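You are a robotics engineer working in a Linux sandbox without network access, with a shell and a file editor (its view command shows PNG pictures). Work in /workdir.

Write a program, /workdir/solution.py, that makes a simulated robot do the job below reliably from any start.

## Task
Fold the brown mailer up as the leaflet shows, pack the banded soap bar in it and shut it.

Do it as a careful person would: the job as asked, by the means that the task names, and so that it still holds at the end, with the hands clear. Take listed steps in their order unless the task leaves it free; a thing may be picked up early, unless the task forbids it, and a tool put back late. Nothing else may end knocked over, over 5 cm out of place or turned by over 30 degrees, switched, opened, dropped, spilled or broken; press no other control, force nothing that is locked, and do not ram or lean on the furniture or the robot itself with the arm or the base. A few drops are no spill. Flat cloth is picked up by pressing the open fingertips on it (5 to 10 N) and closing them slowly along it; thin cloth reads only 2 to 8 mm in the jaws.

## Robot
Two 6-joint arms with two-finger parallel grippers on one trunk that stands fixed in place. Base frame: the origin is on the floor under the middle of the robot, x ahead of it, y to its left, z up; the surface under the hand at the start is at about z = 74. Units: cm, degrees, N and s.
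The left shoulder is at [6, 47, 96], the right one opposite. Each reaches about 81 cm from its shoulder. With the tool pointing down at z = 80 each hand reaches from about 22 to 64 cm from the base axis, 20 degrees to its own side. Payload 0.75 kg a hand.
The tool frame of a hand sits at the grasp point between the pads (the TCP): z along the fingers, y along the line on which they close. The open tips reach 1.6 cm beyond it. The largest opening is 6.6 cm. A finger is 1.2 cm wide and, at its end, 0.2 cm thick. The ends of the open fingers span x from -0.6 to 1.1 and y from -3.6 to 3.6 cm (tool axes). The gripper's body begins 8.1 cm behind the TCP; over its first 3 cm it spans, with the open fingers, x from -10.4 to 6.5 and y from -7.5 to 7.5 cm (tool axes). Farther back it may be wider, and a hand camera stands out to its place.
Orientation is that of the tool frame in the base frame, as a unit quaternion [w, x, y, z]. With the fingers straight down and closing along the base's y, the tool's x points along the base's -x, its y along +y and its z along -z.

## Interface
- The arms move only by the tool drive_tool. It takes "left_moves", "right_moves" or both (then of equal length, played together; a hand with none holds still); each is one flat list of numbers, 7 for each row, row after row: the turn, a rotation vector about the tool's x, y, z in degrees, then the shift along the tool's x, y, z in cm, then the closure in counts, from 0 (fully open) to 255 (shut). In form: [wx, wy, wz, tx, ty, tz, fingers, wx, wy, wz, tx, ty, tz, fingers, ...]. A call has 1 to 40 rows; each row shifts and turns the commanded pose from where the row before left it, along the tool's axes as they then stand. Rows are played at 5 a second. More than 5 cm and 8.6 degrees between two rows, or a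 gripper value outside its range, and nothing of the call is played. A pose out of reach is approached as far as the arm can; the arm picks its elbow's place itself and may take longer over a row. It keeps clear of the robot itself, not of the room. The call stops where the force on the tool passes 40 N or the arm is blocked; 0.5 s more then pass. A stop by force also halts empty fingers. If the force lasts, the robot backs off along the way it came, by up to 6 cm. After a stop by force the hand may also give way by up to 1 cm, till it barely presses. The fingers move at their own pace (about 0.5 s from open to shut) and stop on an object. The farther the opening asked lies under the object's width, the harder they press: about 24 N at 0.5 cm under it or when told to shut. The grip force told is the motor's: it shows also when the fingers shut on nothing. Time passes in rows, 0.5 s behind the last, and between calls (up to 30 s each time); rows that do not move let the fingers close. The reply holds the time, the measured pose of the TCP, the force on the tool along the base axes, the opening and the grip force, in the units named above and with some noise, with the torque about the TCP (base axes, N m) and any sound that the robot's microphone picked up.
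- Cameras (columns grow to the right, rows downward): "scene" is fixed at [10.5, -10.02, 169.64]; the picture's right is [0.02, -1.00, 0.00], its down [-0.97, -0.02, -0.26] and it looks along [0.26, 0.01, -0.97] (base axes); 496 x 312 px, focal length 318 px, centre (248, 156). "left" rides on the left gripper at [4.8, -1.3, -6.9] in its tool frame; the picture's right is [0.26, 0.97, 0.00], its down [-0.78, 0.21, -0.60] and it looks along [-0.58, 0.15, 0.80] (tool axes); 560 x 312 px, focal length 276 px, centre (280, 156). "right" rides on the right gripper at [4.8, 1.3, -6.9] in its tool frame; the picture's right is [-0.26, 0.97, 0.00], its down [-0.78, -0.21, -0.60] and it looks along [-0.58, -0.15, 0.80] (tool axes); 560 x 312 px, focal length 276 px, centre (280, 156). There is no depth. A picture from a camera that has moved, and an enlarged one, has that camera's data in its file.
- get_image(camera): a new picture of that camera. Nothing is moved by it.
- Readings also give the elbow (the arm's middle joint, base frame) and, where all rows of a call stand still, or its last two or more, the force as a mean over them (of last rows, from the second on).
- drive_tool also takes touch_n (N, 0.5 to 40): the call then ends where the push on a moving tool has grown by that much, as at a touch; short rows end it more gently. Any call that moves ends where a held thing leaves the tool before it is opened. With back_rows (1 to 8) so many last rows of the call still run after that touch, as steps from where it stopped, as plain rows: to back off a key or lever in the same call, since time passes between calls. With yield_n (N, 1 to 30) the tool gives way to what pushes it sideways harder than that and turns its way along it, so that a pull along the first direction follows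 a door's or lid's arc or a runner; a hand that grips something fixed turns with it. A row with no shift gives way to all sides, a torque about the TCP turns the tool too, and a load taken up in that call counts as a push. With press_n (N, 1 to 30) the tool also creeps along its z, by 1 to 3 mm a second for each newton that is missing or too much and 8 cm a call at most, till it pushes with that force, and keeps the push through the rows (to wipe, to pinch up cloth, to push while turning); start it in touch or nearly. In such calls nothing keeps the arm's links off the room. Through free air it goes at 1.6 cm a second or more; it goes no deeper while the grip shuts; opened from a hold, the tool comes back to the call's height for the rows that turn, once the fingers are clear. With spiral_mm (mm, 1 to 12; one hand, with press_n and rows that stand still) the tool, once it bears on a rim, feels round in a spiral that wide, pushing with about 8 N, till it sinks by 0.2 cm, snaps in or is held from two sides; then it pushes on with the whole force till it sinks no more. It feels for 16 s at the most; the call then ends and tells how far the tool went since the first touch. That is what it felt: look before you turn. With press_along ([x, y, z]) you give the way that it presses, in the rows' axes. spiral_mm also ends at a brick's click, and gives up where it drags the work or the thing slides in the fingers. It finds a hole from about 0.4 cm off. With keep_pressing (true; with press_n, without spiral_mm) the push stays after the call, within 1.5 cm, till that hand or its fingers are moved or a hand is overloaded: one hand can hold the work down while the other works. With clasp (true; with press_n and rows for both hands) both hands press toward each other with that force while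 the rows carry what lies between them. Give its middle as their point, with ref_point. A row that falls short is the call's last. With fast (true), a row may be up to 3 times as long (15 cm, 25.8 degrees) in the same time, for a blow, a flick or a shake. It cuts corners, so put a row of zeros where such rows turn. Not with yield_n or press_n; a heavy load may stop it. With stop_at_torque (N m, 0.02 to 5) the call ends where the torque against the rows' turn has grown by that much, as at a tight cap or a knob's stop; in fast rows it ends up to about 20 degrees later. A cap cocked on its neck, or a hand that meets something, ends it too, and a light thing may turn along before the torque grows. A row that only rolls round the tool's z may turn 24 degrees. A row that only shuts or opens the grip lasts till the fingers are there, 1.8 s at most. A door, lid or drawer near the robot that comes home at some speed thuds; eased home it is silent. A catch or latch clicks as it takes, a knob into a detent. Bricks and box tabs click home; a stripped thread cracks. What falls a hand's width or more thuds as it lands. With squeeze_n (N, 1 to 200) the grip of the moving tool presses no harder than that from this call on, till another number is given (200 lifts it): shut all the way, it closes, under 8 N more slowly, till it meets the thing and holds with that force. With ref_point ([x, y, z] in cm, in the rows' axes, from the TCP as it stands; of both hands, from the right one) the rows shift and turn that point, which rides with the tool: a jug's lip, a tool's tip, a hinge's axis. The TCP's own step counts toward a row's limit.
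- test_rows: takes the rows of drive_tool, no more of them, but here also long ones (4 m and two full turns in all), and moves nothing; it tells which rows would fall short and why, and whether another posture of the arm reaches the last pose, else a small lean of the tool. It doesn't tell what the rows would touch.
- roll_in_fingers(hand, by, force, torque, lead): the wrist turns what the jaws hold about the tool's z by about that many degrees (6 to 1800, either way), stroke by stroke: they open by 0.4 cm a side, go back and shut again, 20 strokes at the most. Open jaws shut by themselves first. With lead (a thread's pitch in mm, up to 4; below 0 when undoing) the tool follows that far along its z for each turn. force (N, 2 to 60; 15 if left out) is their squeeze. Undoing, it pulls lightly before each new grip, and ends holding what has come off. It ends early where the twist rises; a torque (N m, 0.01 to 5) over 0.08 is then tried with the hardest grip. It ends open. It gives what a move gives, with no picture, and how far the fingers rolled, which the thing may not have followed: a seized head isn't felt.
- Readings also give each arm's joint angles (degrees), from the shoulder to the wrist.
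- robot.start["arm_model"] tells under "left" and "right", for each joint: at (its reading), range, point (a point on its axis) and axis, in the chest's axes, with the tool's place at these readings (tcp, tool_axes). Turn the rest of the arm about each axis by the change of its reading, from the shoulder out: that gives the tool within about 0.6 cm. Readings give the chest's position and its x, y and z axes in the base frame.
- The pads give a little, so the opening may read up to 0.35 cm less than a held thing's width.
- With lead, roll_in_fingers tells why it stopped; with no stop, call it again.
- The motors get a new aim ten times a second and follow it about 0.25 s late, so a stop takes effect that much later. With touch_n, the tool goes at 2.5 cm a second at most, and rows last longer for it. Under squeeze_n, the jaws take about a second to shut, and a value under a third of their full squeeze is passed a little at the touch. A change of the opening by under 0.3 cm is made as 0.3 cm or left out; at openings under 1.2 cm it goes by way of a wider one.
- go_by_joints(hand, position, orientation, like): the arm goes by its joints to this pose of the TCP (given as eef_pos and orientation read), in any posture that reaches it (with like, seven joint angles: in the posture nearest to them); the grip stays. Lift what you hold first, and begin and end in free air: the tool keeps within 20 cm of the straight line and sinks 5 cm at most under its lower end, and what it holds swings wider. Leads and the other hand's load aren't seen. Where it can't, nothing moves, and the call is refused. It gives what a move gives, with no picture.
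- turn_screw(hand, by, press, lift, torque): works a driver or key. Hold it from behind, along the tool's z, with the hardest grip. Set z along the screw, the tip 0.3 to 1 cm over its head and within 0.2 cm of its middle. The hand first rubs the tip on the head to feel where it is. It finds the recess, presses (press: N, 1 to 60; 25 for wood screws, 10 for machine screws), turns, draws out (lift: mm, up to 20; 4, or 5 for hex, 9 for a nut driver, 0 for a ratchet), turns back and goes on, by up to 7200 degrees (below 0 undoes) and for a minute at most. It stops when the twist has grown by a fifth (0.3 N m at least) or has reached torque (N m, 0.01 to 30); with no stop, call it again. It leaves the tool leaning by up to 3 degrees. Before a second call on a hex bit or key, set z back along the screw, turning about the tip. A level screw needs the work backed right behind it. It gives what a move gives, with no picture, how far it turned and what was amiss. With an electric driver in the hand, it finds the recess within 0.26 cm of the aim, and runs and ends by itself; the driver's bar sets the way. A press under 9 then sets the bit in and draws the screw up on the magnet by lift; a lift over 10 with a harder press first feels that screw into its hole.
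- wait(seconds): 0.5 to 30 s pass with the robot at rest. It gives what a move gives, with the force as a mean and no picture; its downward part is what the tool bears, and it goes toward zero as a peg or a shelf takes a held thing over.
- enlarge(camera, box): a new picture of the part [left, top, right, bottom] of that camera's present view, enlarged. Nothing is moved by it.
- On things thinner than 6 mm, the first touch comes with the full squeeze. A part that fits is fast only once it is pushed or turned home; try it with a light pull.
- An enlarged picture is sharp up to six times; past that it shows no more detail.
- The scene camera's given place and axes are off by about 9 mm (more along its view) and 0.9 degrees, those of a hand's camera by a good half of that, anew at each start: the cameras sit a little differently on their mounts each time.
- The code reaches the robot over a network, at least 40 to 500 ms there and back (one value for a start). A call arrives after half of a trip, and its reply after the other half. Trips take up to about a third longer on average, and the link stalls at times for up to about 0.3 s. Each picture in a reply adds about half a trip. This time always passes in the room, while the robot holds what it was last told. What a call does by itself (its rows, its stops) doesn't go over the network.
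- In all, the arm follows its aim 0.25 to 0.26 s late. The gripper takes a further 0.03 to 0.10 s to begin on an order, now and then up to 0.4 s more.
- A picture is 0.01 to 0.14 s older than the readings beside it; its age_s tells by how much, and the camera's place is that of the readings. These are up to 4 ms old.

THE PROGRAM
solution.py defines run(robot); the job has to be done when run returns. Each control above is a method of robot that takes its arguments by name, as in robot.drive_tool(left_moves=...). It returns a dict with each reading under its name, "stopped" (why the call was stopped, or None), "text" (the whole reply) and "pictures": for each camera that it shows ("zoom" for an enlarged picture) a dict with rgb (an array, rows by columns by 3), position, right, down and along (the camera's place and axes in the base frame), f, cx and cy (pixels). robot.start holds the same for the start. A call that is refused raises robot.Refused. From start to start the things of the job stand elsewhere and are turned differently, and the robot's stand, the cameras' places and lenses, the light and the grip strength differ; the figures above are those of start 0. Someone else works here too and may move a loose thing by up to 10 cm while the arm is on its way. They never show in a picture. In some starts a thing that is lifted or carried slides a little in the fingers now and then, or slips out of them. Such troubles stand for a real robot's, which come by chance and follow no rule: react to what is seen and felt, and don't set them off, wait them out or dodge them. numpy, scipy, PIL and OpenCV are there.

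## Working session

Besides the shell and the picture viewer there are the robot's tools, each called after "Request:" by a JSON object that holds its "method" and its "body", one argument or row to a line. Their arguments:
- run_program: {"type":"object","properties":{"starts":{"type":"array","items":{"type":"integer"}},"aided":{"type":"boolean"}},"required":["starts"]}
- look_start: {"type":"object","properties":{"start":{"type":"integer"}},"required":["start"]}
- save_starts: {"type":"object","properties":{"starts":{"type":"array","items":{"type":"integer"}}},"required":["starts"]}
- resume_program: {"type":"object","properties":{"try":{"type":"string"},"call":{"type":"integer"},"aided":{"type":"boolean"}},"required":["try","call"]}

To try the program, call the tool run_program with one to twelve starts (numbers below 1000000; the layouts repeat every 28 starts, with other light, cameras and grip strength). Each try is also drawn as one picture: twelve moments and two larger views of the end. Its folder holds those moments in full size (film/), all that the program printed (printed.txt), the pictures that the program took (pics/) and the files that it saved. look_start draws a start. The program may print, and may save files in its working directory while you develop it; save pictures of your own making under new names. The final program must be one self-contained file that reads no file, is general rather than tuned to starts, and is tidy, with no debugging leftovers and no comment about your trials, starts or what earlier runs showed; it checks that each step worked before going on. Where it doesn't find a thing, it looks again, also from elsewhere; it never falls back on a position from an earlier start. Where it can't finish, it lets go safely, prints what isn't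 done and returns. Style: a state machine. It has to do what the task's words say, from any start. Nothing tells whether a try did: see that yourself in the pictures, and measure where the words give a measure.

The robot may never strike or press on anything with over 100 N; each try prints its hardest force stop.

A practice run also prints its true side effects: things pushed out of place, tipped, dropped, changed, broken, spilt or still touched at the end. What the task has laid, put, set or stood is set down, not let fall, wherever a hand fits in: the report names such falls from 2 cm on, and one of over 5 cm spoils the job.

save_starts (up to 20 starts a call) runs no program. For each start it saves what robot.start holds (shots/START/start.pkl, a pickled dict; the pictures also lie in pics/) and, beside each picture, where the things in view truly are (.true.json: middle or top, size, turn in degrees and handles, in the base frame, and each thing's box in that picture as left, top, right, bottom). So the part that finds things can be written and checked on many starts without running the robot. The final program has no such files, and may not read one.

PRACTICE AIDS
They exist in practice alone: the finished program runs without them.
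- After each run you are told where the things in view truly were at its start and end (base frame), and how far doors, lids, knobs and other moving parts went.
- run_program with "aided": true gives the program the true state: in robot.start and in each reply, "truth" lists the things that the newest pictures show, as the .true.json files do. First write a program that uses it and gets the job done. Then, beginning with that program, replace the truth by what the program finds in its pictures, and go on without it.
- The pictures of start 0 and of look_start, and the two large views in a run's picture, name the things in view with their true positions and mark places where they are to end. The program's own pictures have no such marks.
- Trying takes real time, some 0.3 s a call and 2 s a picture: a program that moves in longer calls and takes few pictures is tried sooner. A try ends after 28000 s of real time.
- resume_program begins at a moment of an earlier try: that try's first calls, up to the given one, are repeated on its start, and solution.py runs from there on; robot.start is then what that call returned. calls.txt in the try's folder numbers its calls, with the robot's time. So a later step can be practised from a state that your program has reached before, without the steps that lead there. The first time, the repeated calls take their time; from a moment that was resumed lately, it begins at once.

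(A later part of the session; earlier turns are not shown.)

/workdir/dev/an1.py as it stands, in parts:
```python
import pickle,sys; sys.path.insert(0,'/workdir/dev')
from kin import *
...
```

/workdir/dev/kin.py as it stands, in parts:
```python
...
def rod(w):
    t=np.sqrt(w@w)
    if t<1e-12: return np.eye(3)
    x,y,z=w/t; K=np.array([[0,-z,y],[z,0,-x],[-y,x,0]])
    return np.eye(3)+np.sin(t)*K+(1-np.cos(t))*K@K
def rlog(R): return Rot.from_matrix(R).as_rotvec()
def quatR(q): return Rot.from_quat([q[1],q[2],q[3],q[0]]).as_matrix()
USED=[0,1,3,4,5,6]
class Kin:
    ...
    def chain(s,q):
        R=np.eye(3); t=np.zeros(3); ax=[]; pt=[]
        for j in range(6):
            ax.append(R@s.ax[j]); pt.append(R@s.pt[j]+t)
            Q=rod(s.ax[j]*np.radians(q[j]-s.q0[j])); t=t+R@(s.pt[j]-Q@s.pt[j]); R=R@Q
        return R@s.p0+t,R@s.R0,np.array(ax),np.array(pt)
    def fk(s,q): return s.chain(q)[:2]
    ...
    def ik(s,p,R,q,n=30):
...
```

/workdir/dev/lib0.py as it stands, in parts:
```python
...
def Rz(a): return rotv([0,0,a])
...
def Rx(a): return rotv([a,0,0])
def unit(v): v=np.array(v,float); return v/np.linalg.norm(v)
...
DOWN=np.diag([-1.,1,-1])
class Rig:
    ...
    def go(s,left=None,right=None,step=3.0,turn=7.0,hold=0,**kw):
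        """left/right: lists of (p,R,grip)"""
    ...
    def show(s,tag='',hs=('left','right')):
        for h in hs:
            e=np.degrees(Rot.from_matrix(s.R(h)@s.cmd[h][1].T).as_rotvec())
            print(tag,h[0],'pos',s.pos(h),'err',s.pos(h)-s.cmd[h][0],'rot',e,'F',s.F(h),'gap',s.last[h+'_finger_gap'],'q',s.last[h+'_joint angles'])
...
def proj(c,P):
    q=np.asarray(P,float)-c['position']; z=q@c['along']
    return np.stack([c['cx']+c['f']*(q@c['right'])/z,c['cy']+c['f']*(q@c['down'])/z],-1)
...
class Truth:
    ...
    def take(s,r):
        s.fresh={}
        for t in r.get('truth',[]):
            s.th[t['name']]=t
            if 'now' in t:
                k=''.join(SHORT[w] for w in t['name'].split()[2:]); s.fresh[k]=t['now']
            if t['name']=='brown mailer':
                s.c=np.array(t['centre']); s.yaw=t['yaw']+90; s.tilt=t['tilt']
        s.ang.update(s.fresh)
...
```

```bash
cd /workdir; cat > dev/vis0.py <<'E'
import numpy as np, cv2
from scipy import ndimage as ndi
from kin import rod, rlog
TH=0.3
HALF=[(-10.6,1.0),(-10.6,8.55),(-10.45,8.6),(-10.3,10.7),(-8.85,13.3),(-5.85,13.3),(-5.5,12.95),(-5.25,12.95),(-5.25,14.4),(-4.92,14.45),(-4.6,20.38),(-0.95,20.38),(-0.9,20.68),(0.9,20.68),(0.95,20.38),(4.6,20.38),(4.92,14.45),(5.25,14.4),(5.25,12.95),(5.5,12.95),(5.85,13.3),(8.85,13.3),(10.3,10.7),(10.45,8.6),(10.9,8.2),(11.4,9.3),(12.3,10.35),(13.6,11.4),(15.25,12.38),(18.35,12.38),(20.0,7.85),(20.6,7.8),(20.65,7.3),(23.6,7.3),(24.5,7.05),(25.2,6.4),(25.45,5.5),(25.45,0)]
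def outline_samples(half=HALF,ds=0.5):
    P=[];N=[];E=[]
    for i in range(len(half)-1):
        a,b=np.array(half[i]),np.array(half[i+1]); L=np.linalg.norm(b-a)
        if L<1.0: continue
        d=(b-a)/L; n=np.array([-d[1],d[0]])
        for t in np.linspace(0.3,L-0.3,max(2,int(L/ds))):
            for sg in(1,-1):
                P.append([*((a+d*t)*[1,sg]),TH]); N.append([*(n*[1,sg]),0]); E.append(i)
    for sg in (1,-1):
        for x in (-0.7,-0.25,0.25,0.7):
            P.append([x,sg*7.98,TH]); N.append([0,sg,0]); E.append(100)
            P.append([x,sg*8.42,TH]); N.append([0,-sg,0]); E.append(101)
        P.append([1.08,sg*8.2,TH]); N.append([-1,0,0]); E.append(102)
        P.append([-1.08,sg*8.2,TH]); N.append([1,0,0]); E.append(102)
    return np.array(P),np.array(N,float),np.array(E)
def camR(c): return np.column_stack([c['right'],c['down'],c['along']])
def project(Rc,pc,c,P):
    q=(P-pc)@Rc; z=np.maximum(q[:,2],1e-3)
    return np.stack([c['cx']+c['f']*q[:,0]/z,c['cy']+c['f']*q[:,1]/z],1),q[:,2]
def brown(rgb):
    im=rgb.astype(np.float32); s=im.sum(2)
    r=(im[...,0]+1)/(im[...,2]+1); ok=s>0.6*np.percentile(s,90)
    k=np.percentile(r[ok],15); k=min(k,1.3)
    return im[...,0]-k*im[...,2],s/3
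def sample(im,uv): return cv2.remap(im,(uv[...,0]-0.5).astype(np.float32),(uv[...,1]-0.5).astype(np.float32),cv2.INTER_LINEAR,borderMode=cv2.BORDER_REPLICATE)
def find_edges(F,L,uv,n,rng,dark):
    t=np.arange(-rng-3,rng+3.01,0.5); pts=uv[:,None]+n[:,None]*t[None,:,None]
    f=sample(F,pts); l=sample(L,pts); gr=f[:,:-4]-f[:,4:]; tt=t[2:-2]
    gr=gr[:,4:-4]; tt=tt[4:-4]; out=l[:,12:]
    sc=np.where(out>dark,gr,0)*(1-0.3*np.abs(tt)/rng)
    k=sc.argmax(1); i=np.arange(len(k)); k=np.clip(k,2,len(tt)-3)
    w=np.stack([np.maximum(gr[i,k+j]-0.5*gr[i,k],0) for j in range(-2,3)],1)+1e-6
    off=tt[k]+0.5*(w@np.arange(-2,3))/w.sum(1)
    return off,sc[i,k]
def fit_cam(c,P,N,Rc,pc,coarse=True):
    F,L=brown(c['rgb']); F=cv2.GaussianBlur(F,(0,0),0.8); H,W=F.shape; dark=0.35*np.percentile(L,90)
    lvl=np.percentile(F,90)
    if coarse:
        G=cv2.GaussianBlur(np.clip(F/lvl,0,1),(0,0),2); Lb=(L>dark).astype(np.float32); best=(-1e9,None)
        for a in np.radians(np.arange(-6,6.1,1.5)):
            R1=Rc@rod(np.array([0,0,a])); uv,z=project(R1,pc,c,P); u2,_=project(R1,pc,c,P+0.1*N); n=u2-uv; n/=np.linalg.norm(n,axis=1)[:,None]+1e-9
            ok=(z>3)&(uv[:,0]>-30)&(uv[:,0]<W+30)&(uv[:,1]>-30)&(uv[:,1]<H+30); uv=uv[ok]; n=n[ok]
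            if len(uv)<10: return None
            S=np.array([(x,y) for x in range(-39,40,3) for y in range(-39,40,3)],float)
            pi=uv[None]+S[:,None]-4*n; po=pi+8*n
            ins=(po[...,0]>0)&(po[...,0]<W)&(po[...,1]>0)&(po[...,1]<H)
            sc=((sample(G,pi)-sample(G,po))*sample(Lb,po)*sample(Lb,pi)*ins).sum(1)
            k=sc.argmax()
            if sc[k]>best[0]: best=(sc[k],R1@rod(np.array([S[k,1],-S[k,0],0])/c['f']/1.2))
        Rc=best[1]
    for rng in (14,12,9,7,5,3,3,2,2):
        uv,z=project(Rc,pc,c,P); u2,_=project(Rc,pc,c,P+0.02*N); u3,_=project(Rc,pc,c,P+0.02*np.cross(N,[0,0,1]))
        d=u3-uv; d/=np.linalg.norm(d,axis=1)[:,None]+1e-12; n=np.stack([-d[:,1],d[:,0]],1); gain=((u2-uv)*n).sum(1)/0.02; n*=np.sign(gain)[:,None]
        ok=(z>3)&(uv[:,0]>4)&(uv[:,0]<W-4)&(uv[:,1]>4)&(uv[:,1]<H-4); idx=np.where(ok)[0]
        if len(idx)<15: return None
        off,sc=find_edges(F,L,uv[idx],n[idx],rng,dark); g=sc>0.2*lvl; idx=idx[g]; off=off[g]
        if len(idx)<15: return None
        tgt=uv[idx]+n[idx]*off[:,None]; nn=n[idx]
        for it in range(4):
            q=(P[idx]-pc)@Rc; u,_=project(Rc,pc,c,P[idx]); r=((u-tgt)*nn).sum(1)
            a=c['f']/q[:,2:]*np.column_stack([nn,-(nn*q[:,:2]).sum(1)/q[:,2]])
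            J=np.hstack([np.cross(a,q),-a]); w=1/(1+(r/(0.25*rng))**2)
            A=J.T@(J*w[:,None]); dx=-np.linalg.solve(A+np.diag([200,200,200,1,1,1.])*0.3,J.T@(w*r))
            pc=pc+Rc@dx[3:]; Rc=Rc@rod(dx[:3])
    return dict(R=Rc,p=pc,idx=idx,res=r,w=w,gain=np.abs(gain[idx]),tgt=tgt,n=nn,A=A,nvis=ok.sum())
E
cat > dev/an2.py <<'E'
import pickle,sys; sys.path.insert(0,'/workdir/dev')
from kin import *; from vis0 import *
np.set_printoptions(precision=2,suppress=True,linewidth=200)
P0,N0,E=outline_samples(); allr=[]
for s in (5,6,8):
    D=pickle.load(open(f'/workdir/runs/010_start{s}/log.pkl','rb'))
    m=[t for t in D['start']['truth'] if t['name']=='brown mailer'][0]
    Rm=rod(np.array([0,0,np.radians(m['yaw']+90)])); P=P0@Rm.T+[*m['centre'][:2],74]; N=N0@Rm.T
    out=[];ims=[]
    for d in D['log']:
        if 'pic' not in d: continue
        c=d['pic']; Rc=Rot.from_matrix(camR(c)).as_matrix(); f=fit_cam(c,P,N,Rc,c['position'])
        if f is None: continue
        good=(np.abs(f['res'])<1).sum()
        im=c['rgb'].copy(); uv,z=project(f['R'],f['p'],c,P)
        for u in uv[z>3]: cv2.circle(im,(int(u[0]),int(u[1])),1,(255,0,0),-1)
        cv2.putText(im,f'{good}/{f["nvis"]} {np.median(np.abs(f["res"])):.2f}',(5,20),0,0.7,(255,255,0),2)
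        if d['kind']=='fin': ims.append(cv2.resize(im,(400,223),interpolation=cv2.INTER_AREA))
        f['good']=good; out.append(dict(h=d['h'],r=d['r'],kind=d['kind'],cam={k:v for k,v in c.items() if k!='rgb'},fit=f))
        if good>60 and good>0.8*len(f['res']): allr.append(np.column_stack([E[f['idx']],-f['res']/f['gain'],f['gain']]))
    pickle.dump(dict(fits=out,P=P,start=D['start']),open(f'/tmp/fits{s}.pkl','wb'))
    if s==5: cv2.imwrite('/tmp/s.png',np.vstack([np.hstack(ims[i:i+4]) for i in range(28,44,4)])[:,:,::-1])
    print(s,len(out),[o['fit']['good'] for o in out])
A=np.vstack(allr)
for e in np.unique(A[:,0]):
    a=A[A[:,0]==e]; print(int(e),HALF[int(e):int(e)+2] if e<100 else '',len(a),np.round([np.median(a[:,1]),a[:,1].std()],3))
E
time python3 dev/an2.py
```

```text
5 95 [np.int64(92), np.int64(112), np.int64(152), np.int64(165), np.int64(165), np.int64(137), np.int64(145), np.int64(125), np.int64(110), np.int64(100), np.int64(99), np.int64(95), np.int64(86), np.int64(135), np.int64(123), np.int64(140), np.int64(140), np.int64(129), np.int64(152), np.int64(129), np.int64(170), np.int64(170), np.int64(169), np.int64(162), np.int64(72), np.int64(124), np.int64(237), np.int64(140), np.int64(141), np.int64(119), np.int64(70), np.int64(86), np.int64(95), np.int64(103), np.int64(110), np.int64(106), np.int64(168), np.int64(201), np.int64(112), np.int64(165), np.int64(166), np.int64(164), np.int64(49), np.int64(40), np.int64(139), np.int64(149), np.int64(145), np.int64(143), np.int64(100), np.int64(82), np.int64(117), np.int64(103), np.int64(100), np.int64(100), np.int64(116), np.int64(135), np.int64(103), np.int64(170), np.int64(165), np.int64(169), np.int64(123), np.int64(103), np.int64(108), np.int64(54), np.int64(52), np.int64(56), np.int64(111), np.int64(100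), np.int64(87), np.int64(107), np.int64(106), np.int64(99), np.int64(161), np.int64(113), np.int64(179), np.int64(101), np.int64(101), np.int64(109), np.int64(95), np.int64(108), np.int64(62), np.int64(174), np.int64(178), np.int64(174), np.int64(159), np.int64(169), np.int64(123), np.int64(127), np.int64(125), np.int64(122), np.int64(76), np.int64(92), np.int64(63), np.int64(30), np.int64(31)]
6 98 [np.int64(87), np.int64(103), np.int64(109), np.int64(116), np.int64(110), np.int64(105), np.int64(156), np.int64(101), np.int64(94), np.int64(82), np.int64(85), np.int64(84), np.int64(94), np.int64(40), np.int64(40), np.int64(56), np.int64(11), np.int64(52), np.int64(102), np.int64(102), np.int64(103), np.int64(79), np.int64(58), np.int64(54), np.int64(51), np.int64(53), np.int64(45), np.int64(70), np.int64(22), np.int64(21), np.int64(122), np.int64(41), np.int64(60), np.int64(18), np.int64(53), np.int64(24), np.int64(28), np.int64(26), np.int64(79), np.int64(68), np.int64(43), np.int64(190), np.int64(186), np.int64(183), np.int64(114), np.int64(97), np.int64(117), np.int64(102), np.int64(106), np.int64(105), np.int64(143), np.int64(80), np.int64(116), np.int64(103), np.int64(104), np.int64(108), np.int64(123), np.int64(152), np.int64(60), np.int64(168), np.int64(168), np.int64(170), np.int64(71), np.int64(179), np.int64(104), np.int64(64), np.int64(65), np.int64(68), np.int64(80), np.int64(78), np.int64(90), np.int64(139), np.int64(141), np.int64(143), np.int64(107), np.int64(63), np.int64(118), np.int64(142), np.int64(141), np.int64(137), np.int64(132), np.int64(89), np.int64(104), np.int64(85), np.int64(86), np.int64(89), np.int64(153), np.int64(72), np.int64(169), np.int64(160), np.int64(158), np.int64(145), np.int64(141), np.int64(117), np.int64(85), np.int64(94), np.int64(94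), np.int64(94)]
8 108 [np.int64(90), np.int64(99), np.int64(134), np.int64(137), np.int64(135), np.int64(111), np.int64(138), np.int64(120), np.int64(102), np.int64(95), np.int64(90), np.int64(86), np.int64(99), np.int64(114), np.int64(98), np.int64(157), np.int64(158), np.int64(161), np.int64(124), np.int64(104), np.int64(101), np.int64(187), np.int64(187), np.int64(188), np.int64(180), np.int64(110), np.int64(87), np.int64(158), np.int64(156), np.int64(155), np.int64(126), np.int64(103), np.int64(133), np.int64(115), np.int64(115), np.int64(118), np.int64(124), np.int64(137), np.int64(195), np.int64(123), np.int64(123), np.int64(136), np.int64(120), np.int64(124), np.int64(91), np.int64(115), np.int64(116), np.int64(117), np.int64(122), np.int64(115), np.int64(130), np.int64(100), np.int64(100), np.int64(103), np.int64(145), np.int64(93), np.int64(215), np.int64(106), np.int64(106), np.int64(104), np.int64(116), np.int64(100), np.int64(115), np.int64(173), np.int64(176), np.int64(195), np.int64(93), np.int64(106), np.int64(77), np.int64(69), np.int64(69), np.int64(68), np.int64(97), np.int64(90), np.int64(89), np.int64(90), np.int64(90), np.int64(78), np.int64(174), np.int64(106), np.int64(214), np.int64(134), np.int64(129), np.int64(132), np.int64(90), np.int64(119), np.int64(76), np.int64(158), np.int64(158), np.int64(166), np.int64(74), np.int64(204), np.int64(192), np.int64(115), np.int64(116), np.int64(118), np.int64(143), np.int64(82), np.int64(217), np.int64(70), np.int64(71), np.int64(58), np.int64(203), np.int64(81), np.int64(73), np.int64(65), np.int64(66), np.int64(69)]
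0 [(-10.6, 1.0), (-10.6, 8.55)] 2824 [0.01 0.02]
2 [(-10.45, 8.6), (-10.3, 10.7)] 713 [-0.01  0.01]
3 [(-10.3, 10.7), (-8.85, 13.3)] 891 [0.   0.02]
4 [(-8.85, 13.3), (-5.85, 13.3)] 1094 [-0.    0.02]
7 [(-5.25, 12.95), (-5.25, 14.4)] 371 [0.02 0.03]
9 [(-4.92, 14.45), (-4.6, 20.38)] 1862 [-0.01  0.01]
10 [(-4.6, 20.38), (-0.95, 20.38)] 1193 [0.   0.05]
12 [(-0.9, 20.68), (0.9, 20.68)] 544 [-0.01  0.04]
14 [(0.95, 20.38), (4.6, 20.38)] 1463 [0.01 0.02]
15 [(4.6, 20.38), (4.92, 14.45)] 2933 [-0.01  0.01]
17 [(5.25, 14.4), (5.25, 12.95)] 597 [0.02 0.03]
20 [(5.85, 13.3), (8.85, 13.3)] 1862 [-0.01  0.01]
21 [(8.85, 13.3), (10.3, 10.7)] 1613 [0.01 0.01]
22 [(10.3, 10.7), (10.45, 8.6)] 1354 [0.   0.01]
24 [(10.9, 8.2), (11.4, 9.3)] 702 [-0.01  0.04]
25 [(11.4, 9.3), (12.3, 10.35)] 671 [0.   0.03]
26 [(12.3, 10.35), (13.6, 11.4)] 973 [0.01 0.02]
27 [(13.6, 11.4), (15.25, 12.38)] 910 [0.01 0.02]
28 [(15.25, 12.38), (18.35, 12.38)] 1663 [-0.01  0.02]
29 [(18.35, 12.38), (20.0, 7.85)] 2476 [-0.01  0.02]
32 [(20.65, 7.3), (23.6, 7.3)] 1308 [-0.01  0.03]
36 [(25.45, 5.5), (25.45, 0)] 2379 [0.02 0.02]
100  1090 [-0.    0.05]
101  1057 [-0.01  0.04]
102  504 [0.   0.02]
real	0m21.138s
user	0m21.410s
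sys	0m2.498s
```

View /tmp/s.png

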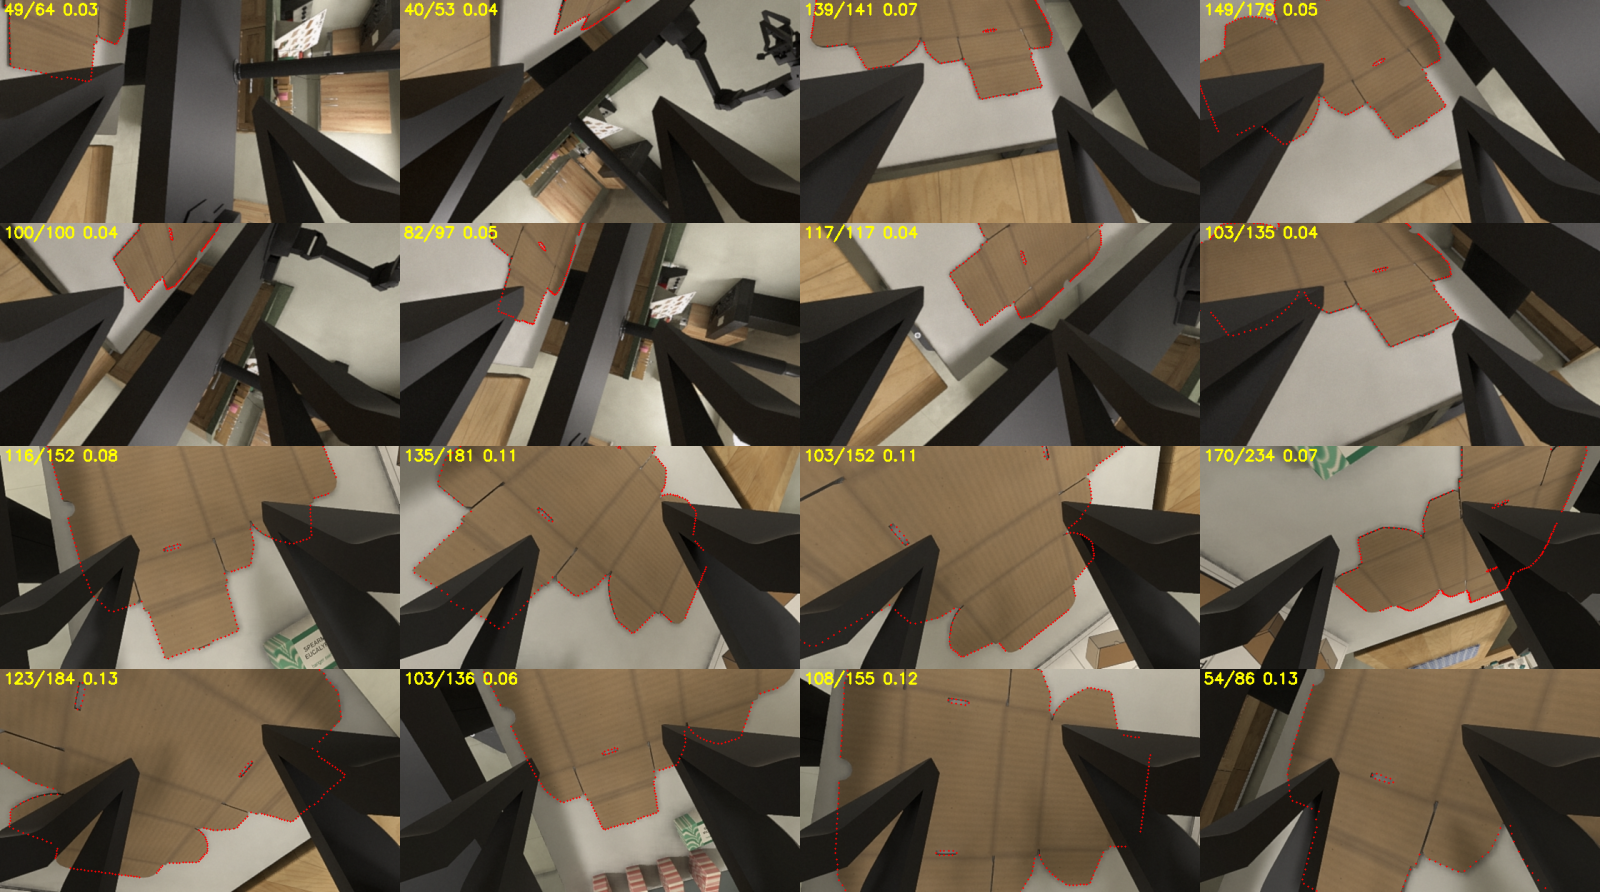

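```bash
cd /workdir; cat > dev/an3.py <<'E'
import pickle,sys; sys.path.insert(0,'/workdir/dev')
from kin import *; from vis0 import *
from scipy.optimize import least_squares
np.set_printoptions(precision=2,suppress=True,linewidth=200)
def grav(K,q):
    p,R,ax,pt=K.chain(q)
    ms=[(0.8,pt[1]+0.7*(pt[2]-pt[1])),(0.32,pt[2]+0.45*(pt[4]-pt[2])),(0.41,pt[2]+0.85*(pt[4]-pt[2])),(0.115,p-R[:,2]*15),(0.6,p+R@[-1.5,0,-10])]
    own=[1,2,3,4,5]; tau=np.zeros(6)
    for j in range(6):
        for o,(m,c) in zip(own,ms):
            if o>=j: tau[j]+=ax[j]@np.cross((c-pt[j])/100,[0,0,-9.81*m])
    return tau
def load(s,h):
    D=pickle.load(open(f'/tmp/fits{s}.pkl','rb')); K=Kin(D['start'],h); S=[]
    for o in D['fits']:
        f=o['fit']
        if o['h']!=h or f['good']<80 or f['good']<0.9*len(f['res']): continue
        r=o['r']; q=np.array(r[h+'_joint angles'])[USED]; p=np.array(r[h+'_eef_pos']); R=quatR(r[h+'_orientation'])
        c=o['cam']; Rc=Rot.from_matrix(camR(c)).as_matrix()
        S.append(dict(q=K.ik(p,R,q),p=p,R=R,Rc=Rc,pc=c['position'],Rt=f['R'],pt=f['p'],kind=o['kind'],A=f['A'],F=r[h+'_ft_force'],Tq=r[h+'_torque']))
    Rm=Rot.from_matrix([x['R'].T@x['Rc'] for x in S]).mean().as_matrix(); tm=np.mean([x['R'].T@(x['pc']-x['p']) for x in S],0)
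    for x in S: x['R']=x['Rc']@Rm.T; x['q']=K.ik(x['p'],x['R'],x['q']); x['g']=grav(K,x['q'])
    return K,S,Rm,tm
if __name__=='__main__':
  for s in(5,6,8):
    for h in('left','right'):
        K,S,Rm,tm=load(s,h)
        def res(x,mode,raw=False):
            out=[]
            for d in S:
                dq=x[:6].copy()
                if mode>=1: dq+=x[12:18]*d['g']
                if mode>=2: dq+=x[18:24]*np.tanh(d['g']/np.array([1,.5,.3,.05,.05,.03]))
                p,R=K.fk(d['q']+dq); p=p+x[24:27]
                Rt=d['Rt']@(Rm@rod(np.radians(x[6:9]))).T; pt=d['pt']-Rt@(tm+x[9:12])
                out.append(np.r_[pt-p,np.degrees(rlog(Rt@R.T))*(1 if raw else 0.25)])
            if raw: return np.array(out)
            return np.r_[np.ravel(out),x*0.01,x[24:27]*0.1]
        print(s,h,len(S),'mount',tm,'raw',np.sqrt((res(np.zeros(27),0,True)**2).mean(0)))
        for mode in(0,1,2):
            r=least_squares(res,np.zeros(27),args=(mode,),loss='soft_l1',f_scale=0.1); x=r.x
            print('  ',mode,np.sqrt((res(x,mode,True)**2).mean(0)),'off',x[:6],'mnt',x[6:12],'c',x[12:18] if mode else '','b',x[18:24] if mode>1 else '',x[24:])
E
time python3 dev/an3.py
```

```text
5 left 50 mount [ 4.77 -1.27 -6.92] raw [0.76 0.33 0.98 2.48 2.13 5.98]
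   0 [0.07 0.07 0.07 0.17 0.21 0.09] off [-1.32 -0.05 -0.6   3.87 -1.38  1.66] mnt [-0.13  0.9  -1.41  0.38  0.21  0.12] c  b  [-0.96  0.24 -0.08]
   1 [0.07 0.07 0.06 0.17 0.21 0.1 ] off [-1.3   0.12 -0.6   3.86 -1.44  1.65] mnt [-0.14  0.89 -1.41  0.39  0.22  0.11] c [ 0.   -0.01 -0.01 -0.14 -0.25  0.61] b  [-0.97  0.26 -0.04]
   2 [0.06 0.07 0.06 0.18 0.21 0.1 ] off [-1.3   0.07 -0.3   3.87 -1.46  1.65] mnt [-0.13  0.9  -1.4   0.39  0.22  0.12] c [-0.   -0.01 -0.01 -0.19 -0.07  0.98] b [-0.    0.07 -0.3   0.03 -0.06 -0.02] [-0.96  0.27 -0.03]
5 right 33 mount [ 4.78  1.28 -6.87] raw [0.34 0.69 0.55 2.14 1.99 3.22]
   0 [0.06 0.05 0.07 0.18 0.19 0.08] off [-0.21 -0.04 -0.06  0.91 -3.68  0.61] mnt [-0.03 -0.35  0.48  0.08  0.2  -0.39] c  b  [-1.23 -0.22  0.02]
   1 [0.06 0.05 0.07 0.17 0.19 0.08] off [-0.23  0.29 -0.18  0.98 -3.71  0.59] mnt [-0.06 -0.34  0.45  0.07  0.2  -0.37] c [ 0.   -0.03  0.01  0.23 -0.27 -0.45] b  [-1.26 -0.25  0.09]
   2 [0.06 0.05 0.07 0.17 0.18 0.09] off [-0.22  0.13 -0.08  0.98 -3.7   0.59] mnt [-0.05 -0.35  0.45  0.07  0.2  -0.37] c [ 0.   -0.03  0.02  0.37 -0.03  1.48] b [ 0.    0.13 -0.08 -0.04 -0.05 -0.11] [-1.25 -0.24  0.09]
6 left 20 mount [ 5.08 -1.35 -6.68] raw [1.09 0.66 0.9  0.91 2.35 2.27]
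   0 [0.15 0.06 0.1  0.21 0.22 0.16] off [ 0.36  0.24 -0.52 -1.71 -0.95 -0.83] mnt [-0.28 -0.16  0.98 -0.7  -0.3  -0.98] c  b  [-0.58 -0.14 -0.16]
   1 [0.1  0.06 0.08 0.26 0.23 0.2 ] off [ 0.45 -0.28 -1.97 -1.78 -1.13 -0.78] mnt [-0.15 -0.15  0.91 -0.69 -0.27 -1.12] c [-0.    0.04  0.52 -0.81 -0.64 -3.95] b  [-0.47 -0.16 -0.2 ]
   2 [0.1  0.05 0.07 0.28 0.22 0.21] off [ 0.48 -0.2  -0.98 -1.78 -1.14 -0.76] mnt [-0.14 -0.19  0.86 -0.68 -0.28 -1.16] c [ 0.    0.05  0.53 -0.08 -1.43 -1.25] b [-0.   -0.2  -0.98 -0.12  0.24 -0.13] [-0.42 -0.17 -0.28]
6 right 46 mount [ 4.74  1.29 -6.87] raw [1.08 1.02 0.3  1.56 4.15 1.86]
   0 [0.08 0.06 0.09 0.24 0.27 0.12] off [-0.48 -0.28 -0.04  3.28  2.95  0.21] mnt [ 0.23 -0.42 -0.02 -0.87 -0.52  0.13] c  b  [ 1.32 -0.46 -0.15]
   1 [0.07 0.07 0.08 0.22 0.24 0.15] off [-0.55 -0.43  0.66  3.43  3.    0.13] mnt [ 0.18 -0.38 -0.1  -0.88 -0.53  0.22] c [-0.    0.01 -0.2   0.76 -0.37  2.55] b  [ 1.32 -0.43 -0.09]
   2 [0.07 0.07 0.08 0.22 0.24 0.15] off [-0.55 -0.21  0.33  3.43  3.    0.13] mnt [ 0.18 -0.38 -0.1  -0.88 -0.53  0.22] c [-0.    0.01 -0.2   0.77 -0.34  3.06] b [ 0.   -0.21  0.33 -0.   -0.01 -0.03] [ 1.32 -0.43 -0.08]
8 left 54 mount [ 4.78 -1.26 -6.92] raw [0.35 0.34 0.75 1.77 1.63 0.75]
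   0 [0.07 0.08 0.09 0.25 0.18 0.11] off [-0.86  0.08 -0.58  2.73 -0.24 -0.91] mnt [ 0.35 -0.04  1.09  0.15  0.13 -0.41] c  b  [-0.36  0.3   0.07]
   1 [0.07 0.08 0.09 0.25 0.19 0.1 ] off [-0.87 -0.29 -0.71  2.74 -0.21 -0.92] mnt [ 0.36 -0.05  1.1   0.16  0.13 -0.44] c [ 0.    0.03  0.08  0.05 -0.19 -0.29] b  [-0.32  0.25 -0.01]
   2 [0.07 0.08 0.09 0.24 0.19 0.11] off [-0.88 -0.14 -0.39  2.76 -0.21 -0.92] mnt [ 0.35 -0.06  1.1   0.15  0.13 -0.44] c [-0.    0.03  0.11  0.48  0.05  3.8 ] b [-0.   -0.14 -0.39 -0.08 -0.07 -0.2 ] [-0.32  0.24  0.  ]
8 right 40 mount [ 4.76  1.29 -6.9 ] raw [0.43 0.4  0.37 0.76 0.59 0.63]
   0 [0.05 0.06 0.05 0.19 0.16 0.07] off [ 0.04 -0.47  0.67  1.09 -0.25 -0.07] mnt [ 0.17  0.22  0.05 -0.31  0.08 -0.21] c  b  [ 0.53 -0.18  0.14]
   1 [0.05 0.05 0.04 0.18 0.14 0.08] off [ 0.1  -0.97  1.1   1.19 -0.21 -0.04] mnt [ 0.17  0.21  0.07 -0.32  0.09 -0.21] c [ 0.    0.05 -0.09  0.44  0.11  1.44] b  [ 0.64 -0.16  0.06]
   2 [0.05 0.05 0.04 0.18 0.14 0.08] off [ 0.11 -0.49  0.56  1.2  -0.21 -0.04] mnt [ 0.17  0.21  0.07 -0.32  0.09 -0.21] c [-0.    0.05 -0.09  0.29  0.15  0.92] b [-0.   -0.49  0.56  0.04 -0.01  0.03] [ 0.64 -0.16  0.06]
real	0m54.728s
user	0m58.838s
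sys	0m0.060s
```

```bash
cd /workdir; cat > dev/e5.py <<'E'
import pickle
def run(robot):
    g=Rig(robot); T=Truth(g); rng=np.random.default_rng(2); log=[]
    K={h:Kin(robot.start,h) for h in('left','right')}
    def rec(kind=''):
        for h in K: log.append(dict(h=h,kind=kind,t=g.last['clock'],cmd=[np.array(g.cmd[h][0]),np.array(g.cmd[h][1])],r={k:v for k,v in g.last.items() if k.startswith(h+'_')}))
    def Q(h): return np.array(g.last[h+'_joint angles'])[USED]
    rec('start')
    park={'left':[32,22,92],'right':[32,-25,92]}
    g.go(left=[(park['left'],DOWN,0)],right=[(park['right'],DOWN,0)],hold=8); rec('fin')
    for h in K:
        r=robot.go_by_joints(hand=h,position=park[h],orientation=[0,0,1,0]); g.last=r; print(r['text'][:300]); g.show('gbj',[h]); rec('gbj')
    g.last=robot.wait(seconds=2); rec('gbj')
    for n in range(22):
        tg={}
        for h,sg in(('left',1),('right',-1)):
            while True:
                tilt=rng.uniform(0,50); az=rng.uniform(-40,40); roll=rng.uniform(-90,90)
                R=Rz(az)@Rx(-sg*tilt)@Rz(-az+roll)@DOWN
                p=np.array([rng.uniform(32,48),sg*rng.uniform(9,22),rng.uniform(86,92)])
                q=K[h].ik(p,R,Q(h)); 
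                if np.linalg.norm(K[h].fk(q)[0]-p)<0.01 and q[2]>25 and q[4]>15 and q[4]<115 and abs(q[3])<150 and abs(q[5])<150: break
            tg[h]=[(p,R,0)]
        g.go(**tg); rec('big'); g.last=robot.wait(seconds=1); rec('w1'); g.last=robot.wait(seconds=1.5); rec('w2')
        for k in range(3):
            d={h:unit(rng.normal(size=3)) for h in K}; L=[1.5,0.6,1.0][k]
            g.go(**{h:[(g.cmd[h][0]+d[h]*L,None,0)] for h in K},hold=4); rec('small')
    pickle.dump(dict(log=log,start=robot.start),open('log.pkl','wb'))
E
cat dev/lib0.py dev/kin.py dev/e5.py > solution.py
```

```text
(no output)
```

Request:
{"method": "run_program", "body": {
  "starts": [5,8],
  "aided": true
}}

```text
start 5: the program ran to its end; ended at 286 s after 136 calls; force stops 0; side effects: none; picture: runs/011_start5/film.png
truly, at the start (base frame, cm): brown mailer middle [32.4, -4.2, 74.1], turned -85.0 degrees; banded soap bar middle [46.8, -27.5, 75.5], turned 14.0 degrees; brown mailer inside top [32.8, -4.1, 74.3], turned -85.0 degrees; brown mailer left outer wall middle [31.4, 7.4, 74.1], turned to -0.0 degrees (shut 90.0, open 0.0); brown mailer left wall top middle [31.1, 10.5, 74.1], turned to -0.0 degrees (shut 90.0, open 0.0); brown mailer left back ear middle [39.2, 7.2, 74.1], turned to 0.0 degrees (shut 90.0, open 0.0); brown mailer left inner wall middle [30.8, 13.5, 74.1], turned to -0.0 degrees (shut 90.0, open 0.0); brown mailer left front ear middle [23.7, 5.9, 74.1], turned to -0.0 degrees (shut 90.0, open 0.0); guest soap middle [44.8, -37.0, 76.7], turned -93.0 degrees; brown mailer back wall middle [40.3, -3.5, 74.1], turned to -0.0 degrees (shut 90.0, open 0.0); guest soap middle [38.8, -37.0, 76.7], turned -88.0 degrees; brown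 mailer left lid wing middle [47.2, 6.8, 74.1], turned to 0.0 degrees (shut 90.0, open 0.0); brown mailer front wall middle [24.5, -4.8, 74.1], turned to 0.0 degrees (shut 90.0, open 0.0); guest soap middle [32.8, -37.0, 76.7], turned -92.0 degrees; brown mailer lid middle [48.0, -2.8, 74.1], turned to -0.0 degrees (shut 90.0, open 0.0); brown mailer right inner wall middle [33.9, -21.8, 74.1], turned to -0.0 degrees (shut 90.0, open 0.0)
truly, at the end (base frame, cm): brown mailer middle [32.4, -4.2, 74.1], turned -85.0 degrees; banded soap bar middle [46.8, -27.5, 75.5], turned 14.0 degrees; brown mailer inside top [32.8, -4.1, 74.3], turned -85.0 degrees; brown mailer right outer wall middle [33.4, -15.7, 74.1], turned to -0.0 degrees (shut 90.0, open 0.0); brown mailer left back ear middle [39.2, 7.2, 74.1], turned to 0.0 degrees (shut 90.0, open 0.0); brown mailer right wall top middle [33.6, -18.8, 74.1], turned to -0.0 degrees (shut 90.0, open 0.0); brown mailer left inner wall middle [30.8, 13.5, 74.1], turned to -0.0 degrees (shut 90.0, open 0.0); brown mailer right front ear middle [25.6, -15.5, 74.1], turned to -0.0 degrees (shut 90.0, open 0.0); brown mailer right back ear middle [41.0, -14.2, 74.1], turned to 0.0 degrees (shut 90.0, open 0.0); brown mailer left lid wing middle [47.2, 6.8, 74.1], turned to 0.0 degrees (shut 90.0, open 0.0); brown mailer left wall top middle [31.1, 10.5, 74.1], turned to -0.0 degrees (shut 90.0, open 0.0); brown mailer right inner wall middle [33.9, -21.8, 74.1], turned to -0.0 degrees (shut 90.0, open 0.0); brown mailer front wall middle [24.5, -4.8, 74.1], turned to 0.0 degrees (shut 90.0, open 0.0); brown mailer back wall middle [40.3, -3.5, 74.1], turned to -0.0 degrees (shut 90.0, open 0.0); brown mailer left outer wall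 middle [31.4, 7.4, 74.1], turned to -0.0 degrees (shut 90.0, open 0.0); brown mailer right lid wing middle [48.9, -12.5, 74.1], turned to 0.0 degrees (shut 90.0, open 0.0)
truly, parts that move: brown mailer left outer wall turns from 90 (shut) to 0 (open) degrees: -0 at the start, -0 to -0 on the way, -0 at the end; brown mailer left wall top turns from 90 (shut) to 0 (open) degrees: -0 at the start, -0 to -0 on the way, -0 at the end; brown mailer left back ear turns from 90 (shut) to 0 (open) degrees: 0 at the start, 0 to 0 on the way, 0 at the end; brown mailer left inner wall turns from 90 (shut) to 0 (open) degrees: -0 at the start, -0 to -0 on the way, -0 at the end; brown mailer left front ear turns from 90 (shut) to 0 (open) degrees: -0 at the start, -0 to -0 on the way, -0 at the end; brown mailer back wall turns from 90 (shut) to 0 (open) degrees: -0 at the start, -0 to -0 on the way, -0 at the end; brown mailer left lid wing turns from 90 (shut) to 0 (open) degrees: 0 at the start, 0 to 0 on the way, 0 at the end; brown mailer front wall turns from 90 (shut) to 0 (open) degrees: 0 at the start, 0 to 0 on the way, 0 at the end
clock: 4.4
left_eef_pos: [31.92, 22.02, 91.37]
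left_orientation: [-0.005, 0.002, 1.0, 0.004]
left_ft_force: [5.0, -5.3, -0.3]
left_torque: [-0.07, -0.11, 0.0]
left_finger_gap: 6.61
left_gripper_force: 0.0
left_joint angles: [43.9, 7.0, 0.0, 110.2, 0.1, 63.6, 43.6]
left_elbow: [12.9, 40.41, 124.99]
r
gbj l pos [31.92 22.02 91.37] err [-0.08  0.02 -0.63] rot [ 0.46  0.57 -0.23] F [ 5.  -5.3 -0.3] gap 6.61 q [43.9, 7.0, 0.0, 110.2, 0.1, 63.6, 43.6]
clock: 5.4
left_eef_pos: [31.91, 22.03, 91.36]
left_orientation: [-0.005, 0.002, 1.0, 0.004]
left_ft_force: [5.1, -5.5, 0.9]
left_torque: [-0.07, -0.06, 0.04]
left_finger_gap: 6.61
left_gripper_force: 0.0
left_joint angles: [43.9, 7.0, 0.0, 110.2, 0.1, 63.6, 43.6]
left_elbow: [12.9, 40.41, 124.99]
r
gbj r pos [ 31.95 -25.09  91.48] err [-0.05 -0.09 -0.52] rot [-0.8   0.34 -0.23] F [5.2 5.3 0.5] gap 6.61 q [40.4, 3.5, 0.0, 114.6, -0.4, 62.7, 40.7]

start 8: the program ran to its end; ended at 269 s after 136 calls; force stops 0; side effects: none; picture: runs/011_start8/film.png
truly, at the start (base frame, cm): brown mailer middle [34.1, -1.8, 74.1], turned -106.0 degrees; banded soap bar middle [29.1, -28.4, 75.5], turned 2.0 degrees; brown mailer inside top [34.5, -1.9, 74.3], turned -106.0 degrees; guest soap middle [38.8, -37.0, 76.7], turned -88.0 degrees; guest soap middle [44.8, -37.0, 76.7], turned -93.0 degrees; guest soap middle [32.8, -37.0, 76.7], turned -92.0 degrees; brown mailer left outer wall middle [37.3, 9.3, 74.1], turned to -0.0 degrees (shut 90.0, open 0.0); brown mailer left front ear middle [29.6, 10.7, 74.1], turned to -0.0 degrees (shut 90.0, open 0.0); brown mailer left wall top middle [38.2, 12.3, 74.1], turned to -0.0 degrees (shut 90.0, open 0.0); guest soap middle [26.8, -37.0, 76.7], turned -87.0 degrees; brown mailer left inner wall middle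 [39.0, 15.1, 74.1], turned to -0.0 degrees (shut 90.0, open 0.0); brown mailer front wall middle [26.5, 0.4, 74.1], turned to 0.0 degrees (shut 90.0, open 0.0); brown mailer left back ear middle [44.5, 6.3, 74.1], turned to 0.0 degrees (shut 90.0, open 0.0); brown mailer back wall middle [41.7, -4.1, 74.1], turned to -0.0 degrees (shut 90.0, open 0.0); brown mailer left lid wing middle [51.9, 3.0, 74.1], turned to 0.0 degrees (shut 90.0, open 0.0); brown mailer right lid wing middle [46.4, -15.5, 74.1], turned to 0.0 degrees (shut 90.0, open 0.0)
truly, at the end (base frame, cm): brown mailer middle [34.1, -1.8, 74.1], turned -106.0 degrees; banded soap bar middle [29.1, -28.4, 75.5], turned 2.0 degrees; brown mailer inside top [34.5, -1.9, 74.3], turned -106.0 degrees; brown mailer left inner wall middle [39.0, 15.1, 74.1], turned to -0.0 degrees (shut 90.0, open 0.0); brown mailer left wall top middle [38.2, 12.3, 74.1], turned to -0.0 degrees (shut 90.0, open 0.0); brown mailer right outer wall middle [30.8, -13.0, 74.1], turned to -0.0 degrees (shut 90.0, open 0.0); brown mailer right wall top middle [29.9, -15.9, 74.1], turned to -0.0 degrees (shut 90.0, open 0.0); brown mailer left outer wall middle [37.3, 9.3, 74.1], turned to -0.0 degrees (shut 90.0, open 0.0); brown mailer right back ear middle [38.5, -14.3, 74.1], turned to 0.0 degrees (shut 90.0, open 0.0); brown mailer right inner wall middle [29.1, -18.8, 74.1], turned to -0.0 degrees (shut 90.0, open 0.0); brown mailer left back ear middle [44.5, 6.3, 74.1], turned to 0.0 degrees (shut 90.0, open 0.0); brown mailer right front ear middle [23.6, -9.9, 74.1], turned to -0.0 degrees (shut 90.0, open 0.0); brown mailer left front ear middle [29.6, 10.7, 74.1], turned to -0.0 degrees (shut 90.0, open 0.0); brown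 mailer back wall middle [41.7, -4.1, 74.1], turned to -0.0 degrees (shut 90.0, open 0.0); brown mailer right lid wing middle [46.4, -15.5, 74.1], turned to 0.0 degrees (shut 90.0, open 0.0); brown mailer front wall middle [26.5, 0.4, 74.1], turned to 0.0 degrees (shut 90.0, open 0.0)
truly, parts that move: brown mailer left outer wall turns from 90 (shut) to 0 (open) degrees: -0 at the start, -0 to -0 on the way, -0 at the end; brown mailer left front ear turns from 90 (shut) to 0 (open) degrees: -0 at the start, -0 to -0 on the way, -0 at the end; brown mailer left wall top turns from 90 (shut) to 0 (open) degrees: -0 at the start, -0 to -0 on the way, -0 at the end; brown mailer left inner wall turns from 90 (shut) to 0 (open) degrees: -0 at the start, -0 to -0 on the way, -0 at the end; brown mailer front wall turns from 90 (shut) to 0 (open) degrees: 0 at the start, 0 to 0 on the way, 0 at the end; brown mailer left back ear turns from 90 (shut) to 0 (open) degrees: 0 at the start, 0 to 0 on the way, 0 at the end; brown mailer back wall turns from 90 (shut) to 0 (open) degrees: -0 at the start, -0 to -0 on the way, -0 at the end; brown mailer left lid wing turns from 90 (shut) to 0 (open) degrees: 0 at the start, 0 to 0 on the way, 0 at the end
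clock: 4.2
left_eef_pos: [31.9, 21.98, 91.66]
left_orientation: [-0.004, 0.001, 1.0, 0.003]
left_ft_force: [1.8, -2.4, 1.4]
left_torque: [-0.05, -0.15, 0.01]
left_finger_gap: 6.59
left_gripper_force: 0.0
left_joint angles: [43.9, 6.7, 0.0, 110.0, 0.2, 63.9, 43.7]
left_elbow: [12.81, 40.51, 125.08]
r
gbj l pos [31.9  21.98 91.66] err [-0.1  -0.02 -0.34] rot [ 0.34  0.46 -0.11] F [ 1.8 -2.4  1.4] gap 6.59 q [43.9, 6.7, 0.0, 110.0, 0.2, 63.9, 43.7]
clock: 5.1
left_eef_pos: [31.9, 21.98, 91.65]
left_orientation: [-0.004, 0.001, 1.0, 0.003]
left_ft_force: [1.7, -1.8, 1.2]
left_torque: [-0.1, -0.15, -0.01]
left_finger_gap: 6.59
left_gripper_force: 0.1
left_joint angles: [43.9, 6.7, 0.0, 110.0, 0.2, 63.9, 43.7]
left_elbow: [12.81, 40.51, 125.08]
r
gbj r pos [ 31.99 -25.18  91.49] err [-0.01 -0.18 -0.51] rot [-0.46  0.57 -0.11] F [ 3.6  2.6 -1.1] gap 6.59 q [40.0, 3.4, 0.0, 114.7, 0.1, 62.7, 40.0]
```

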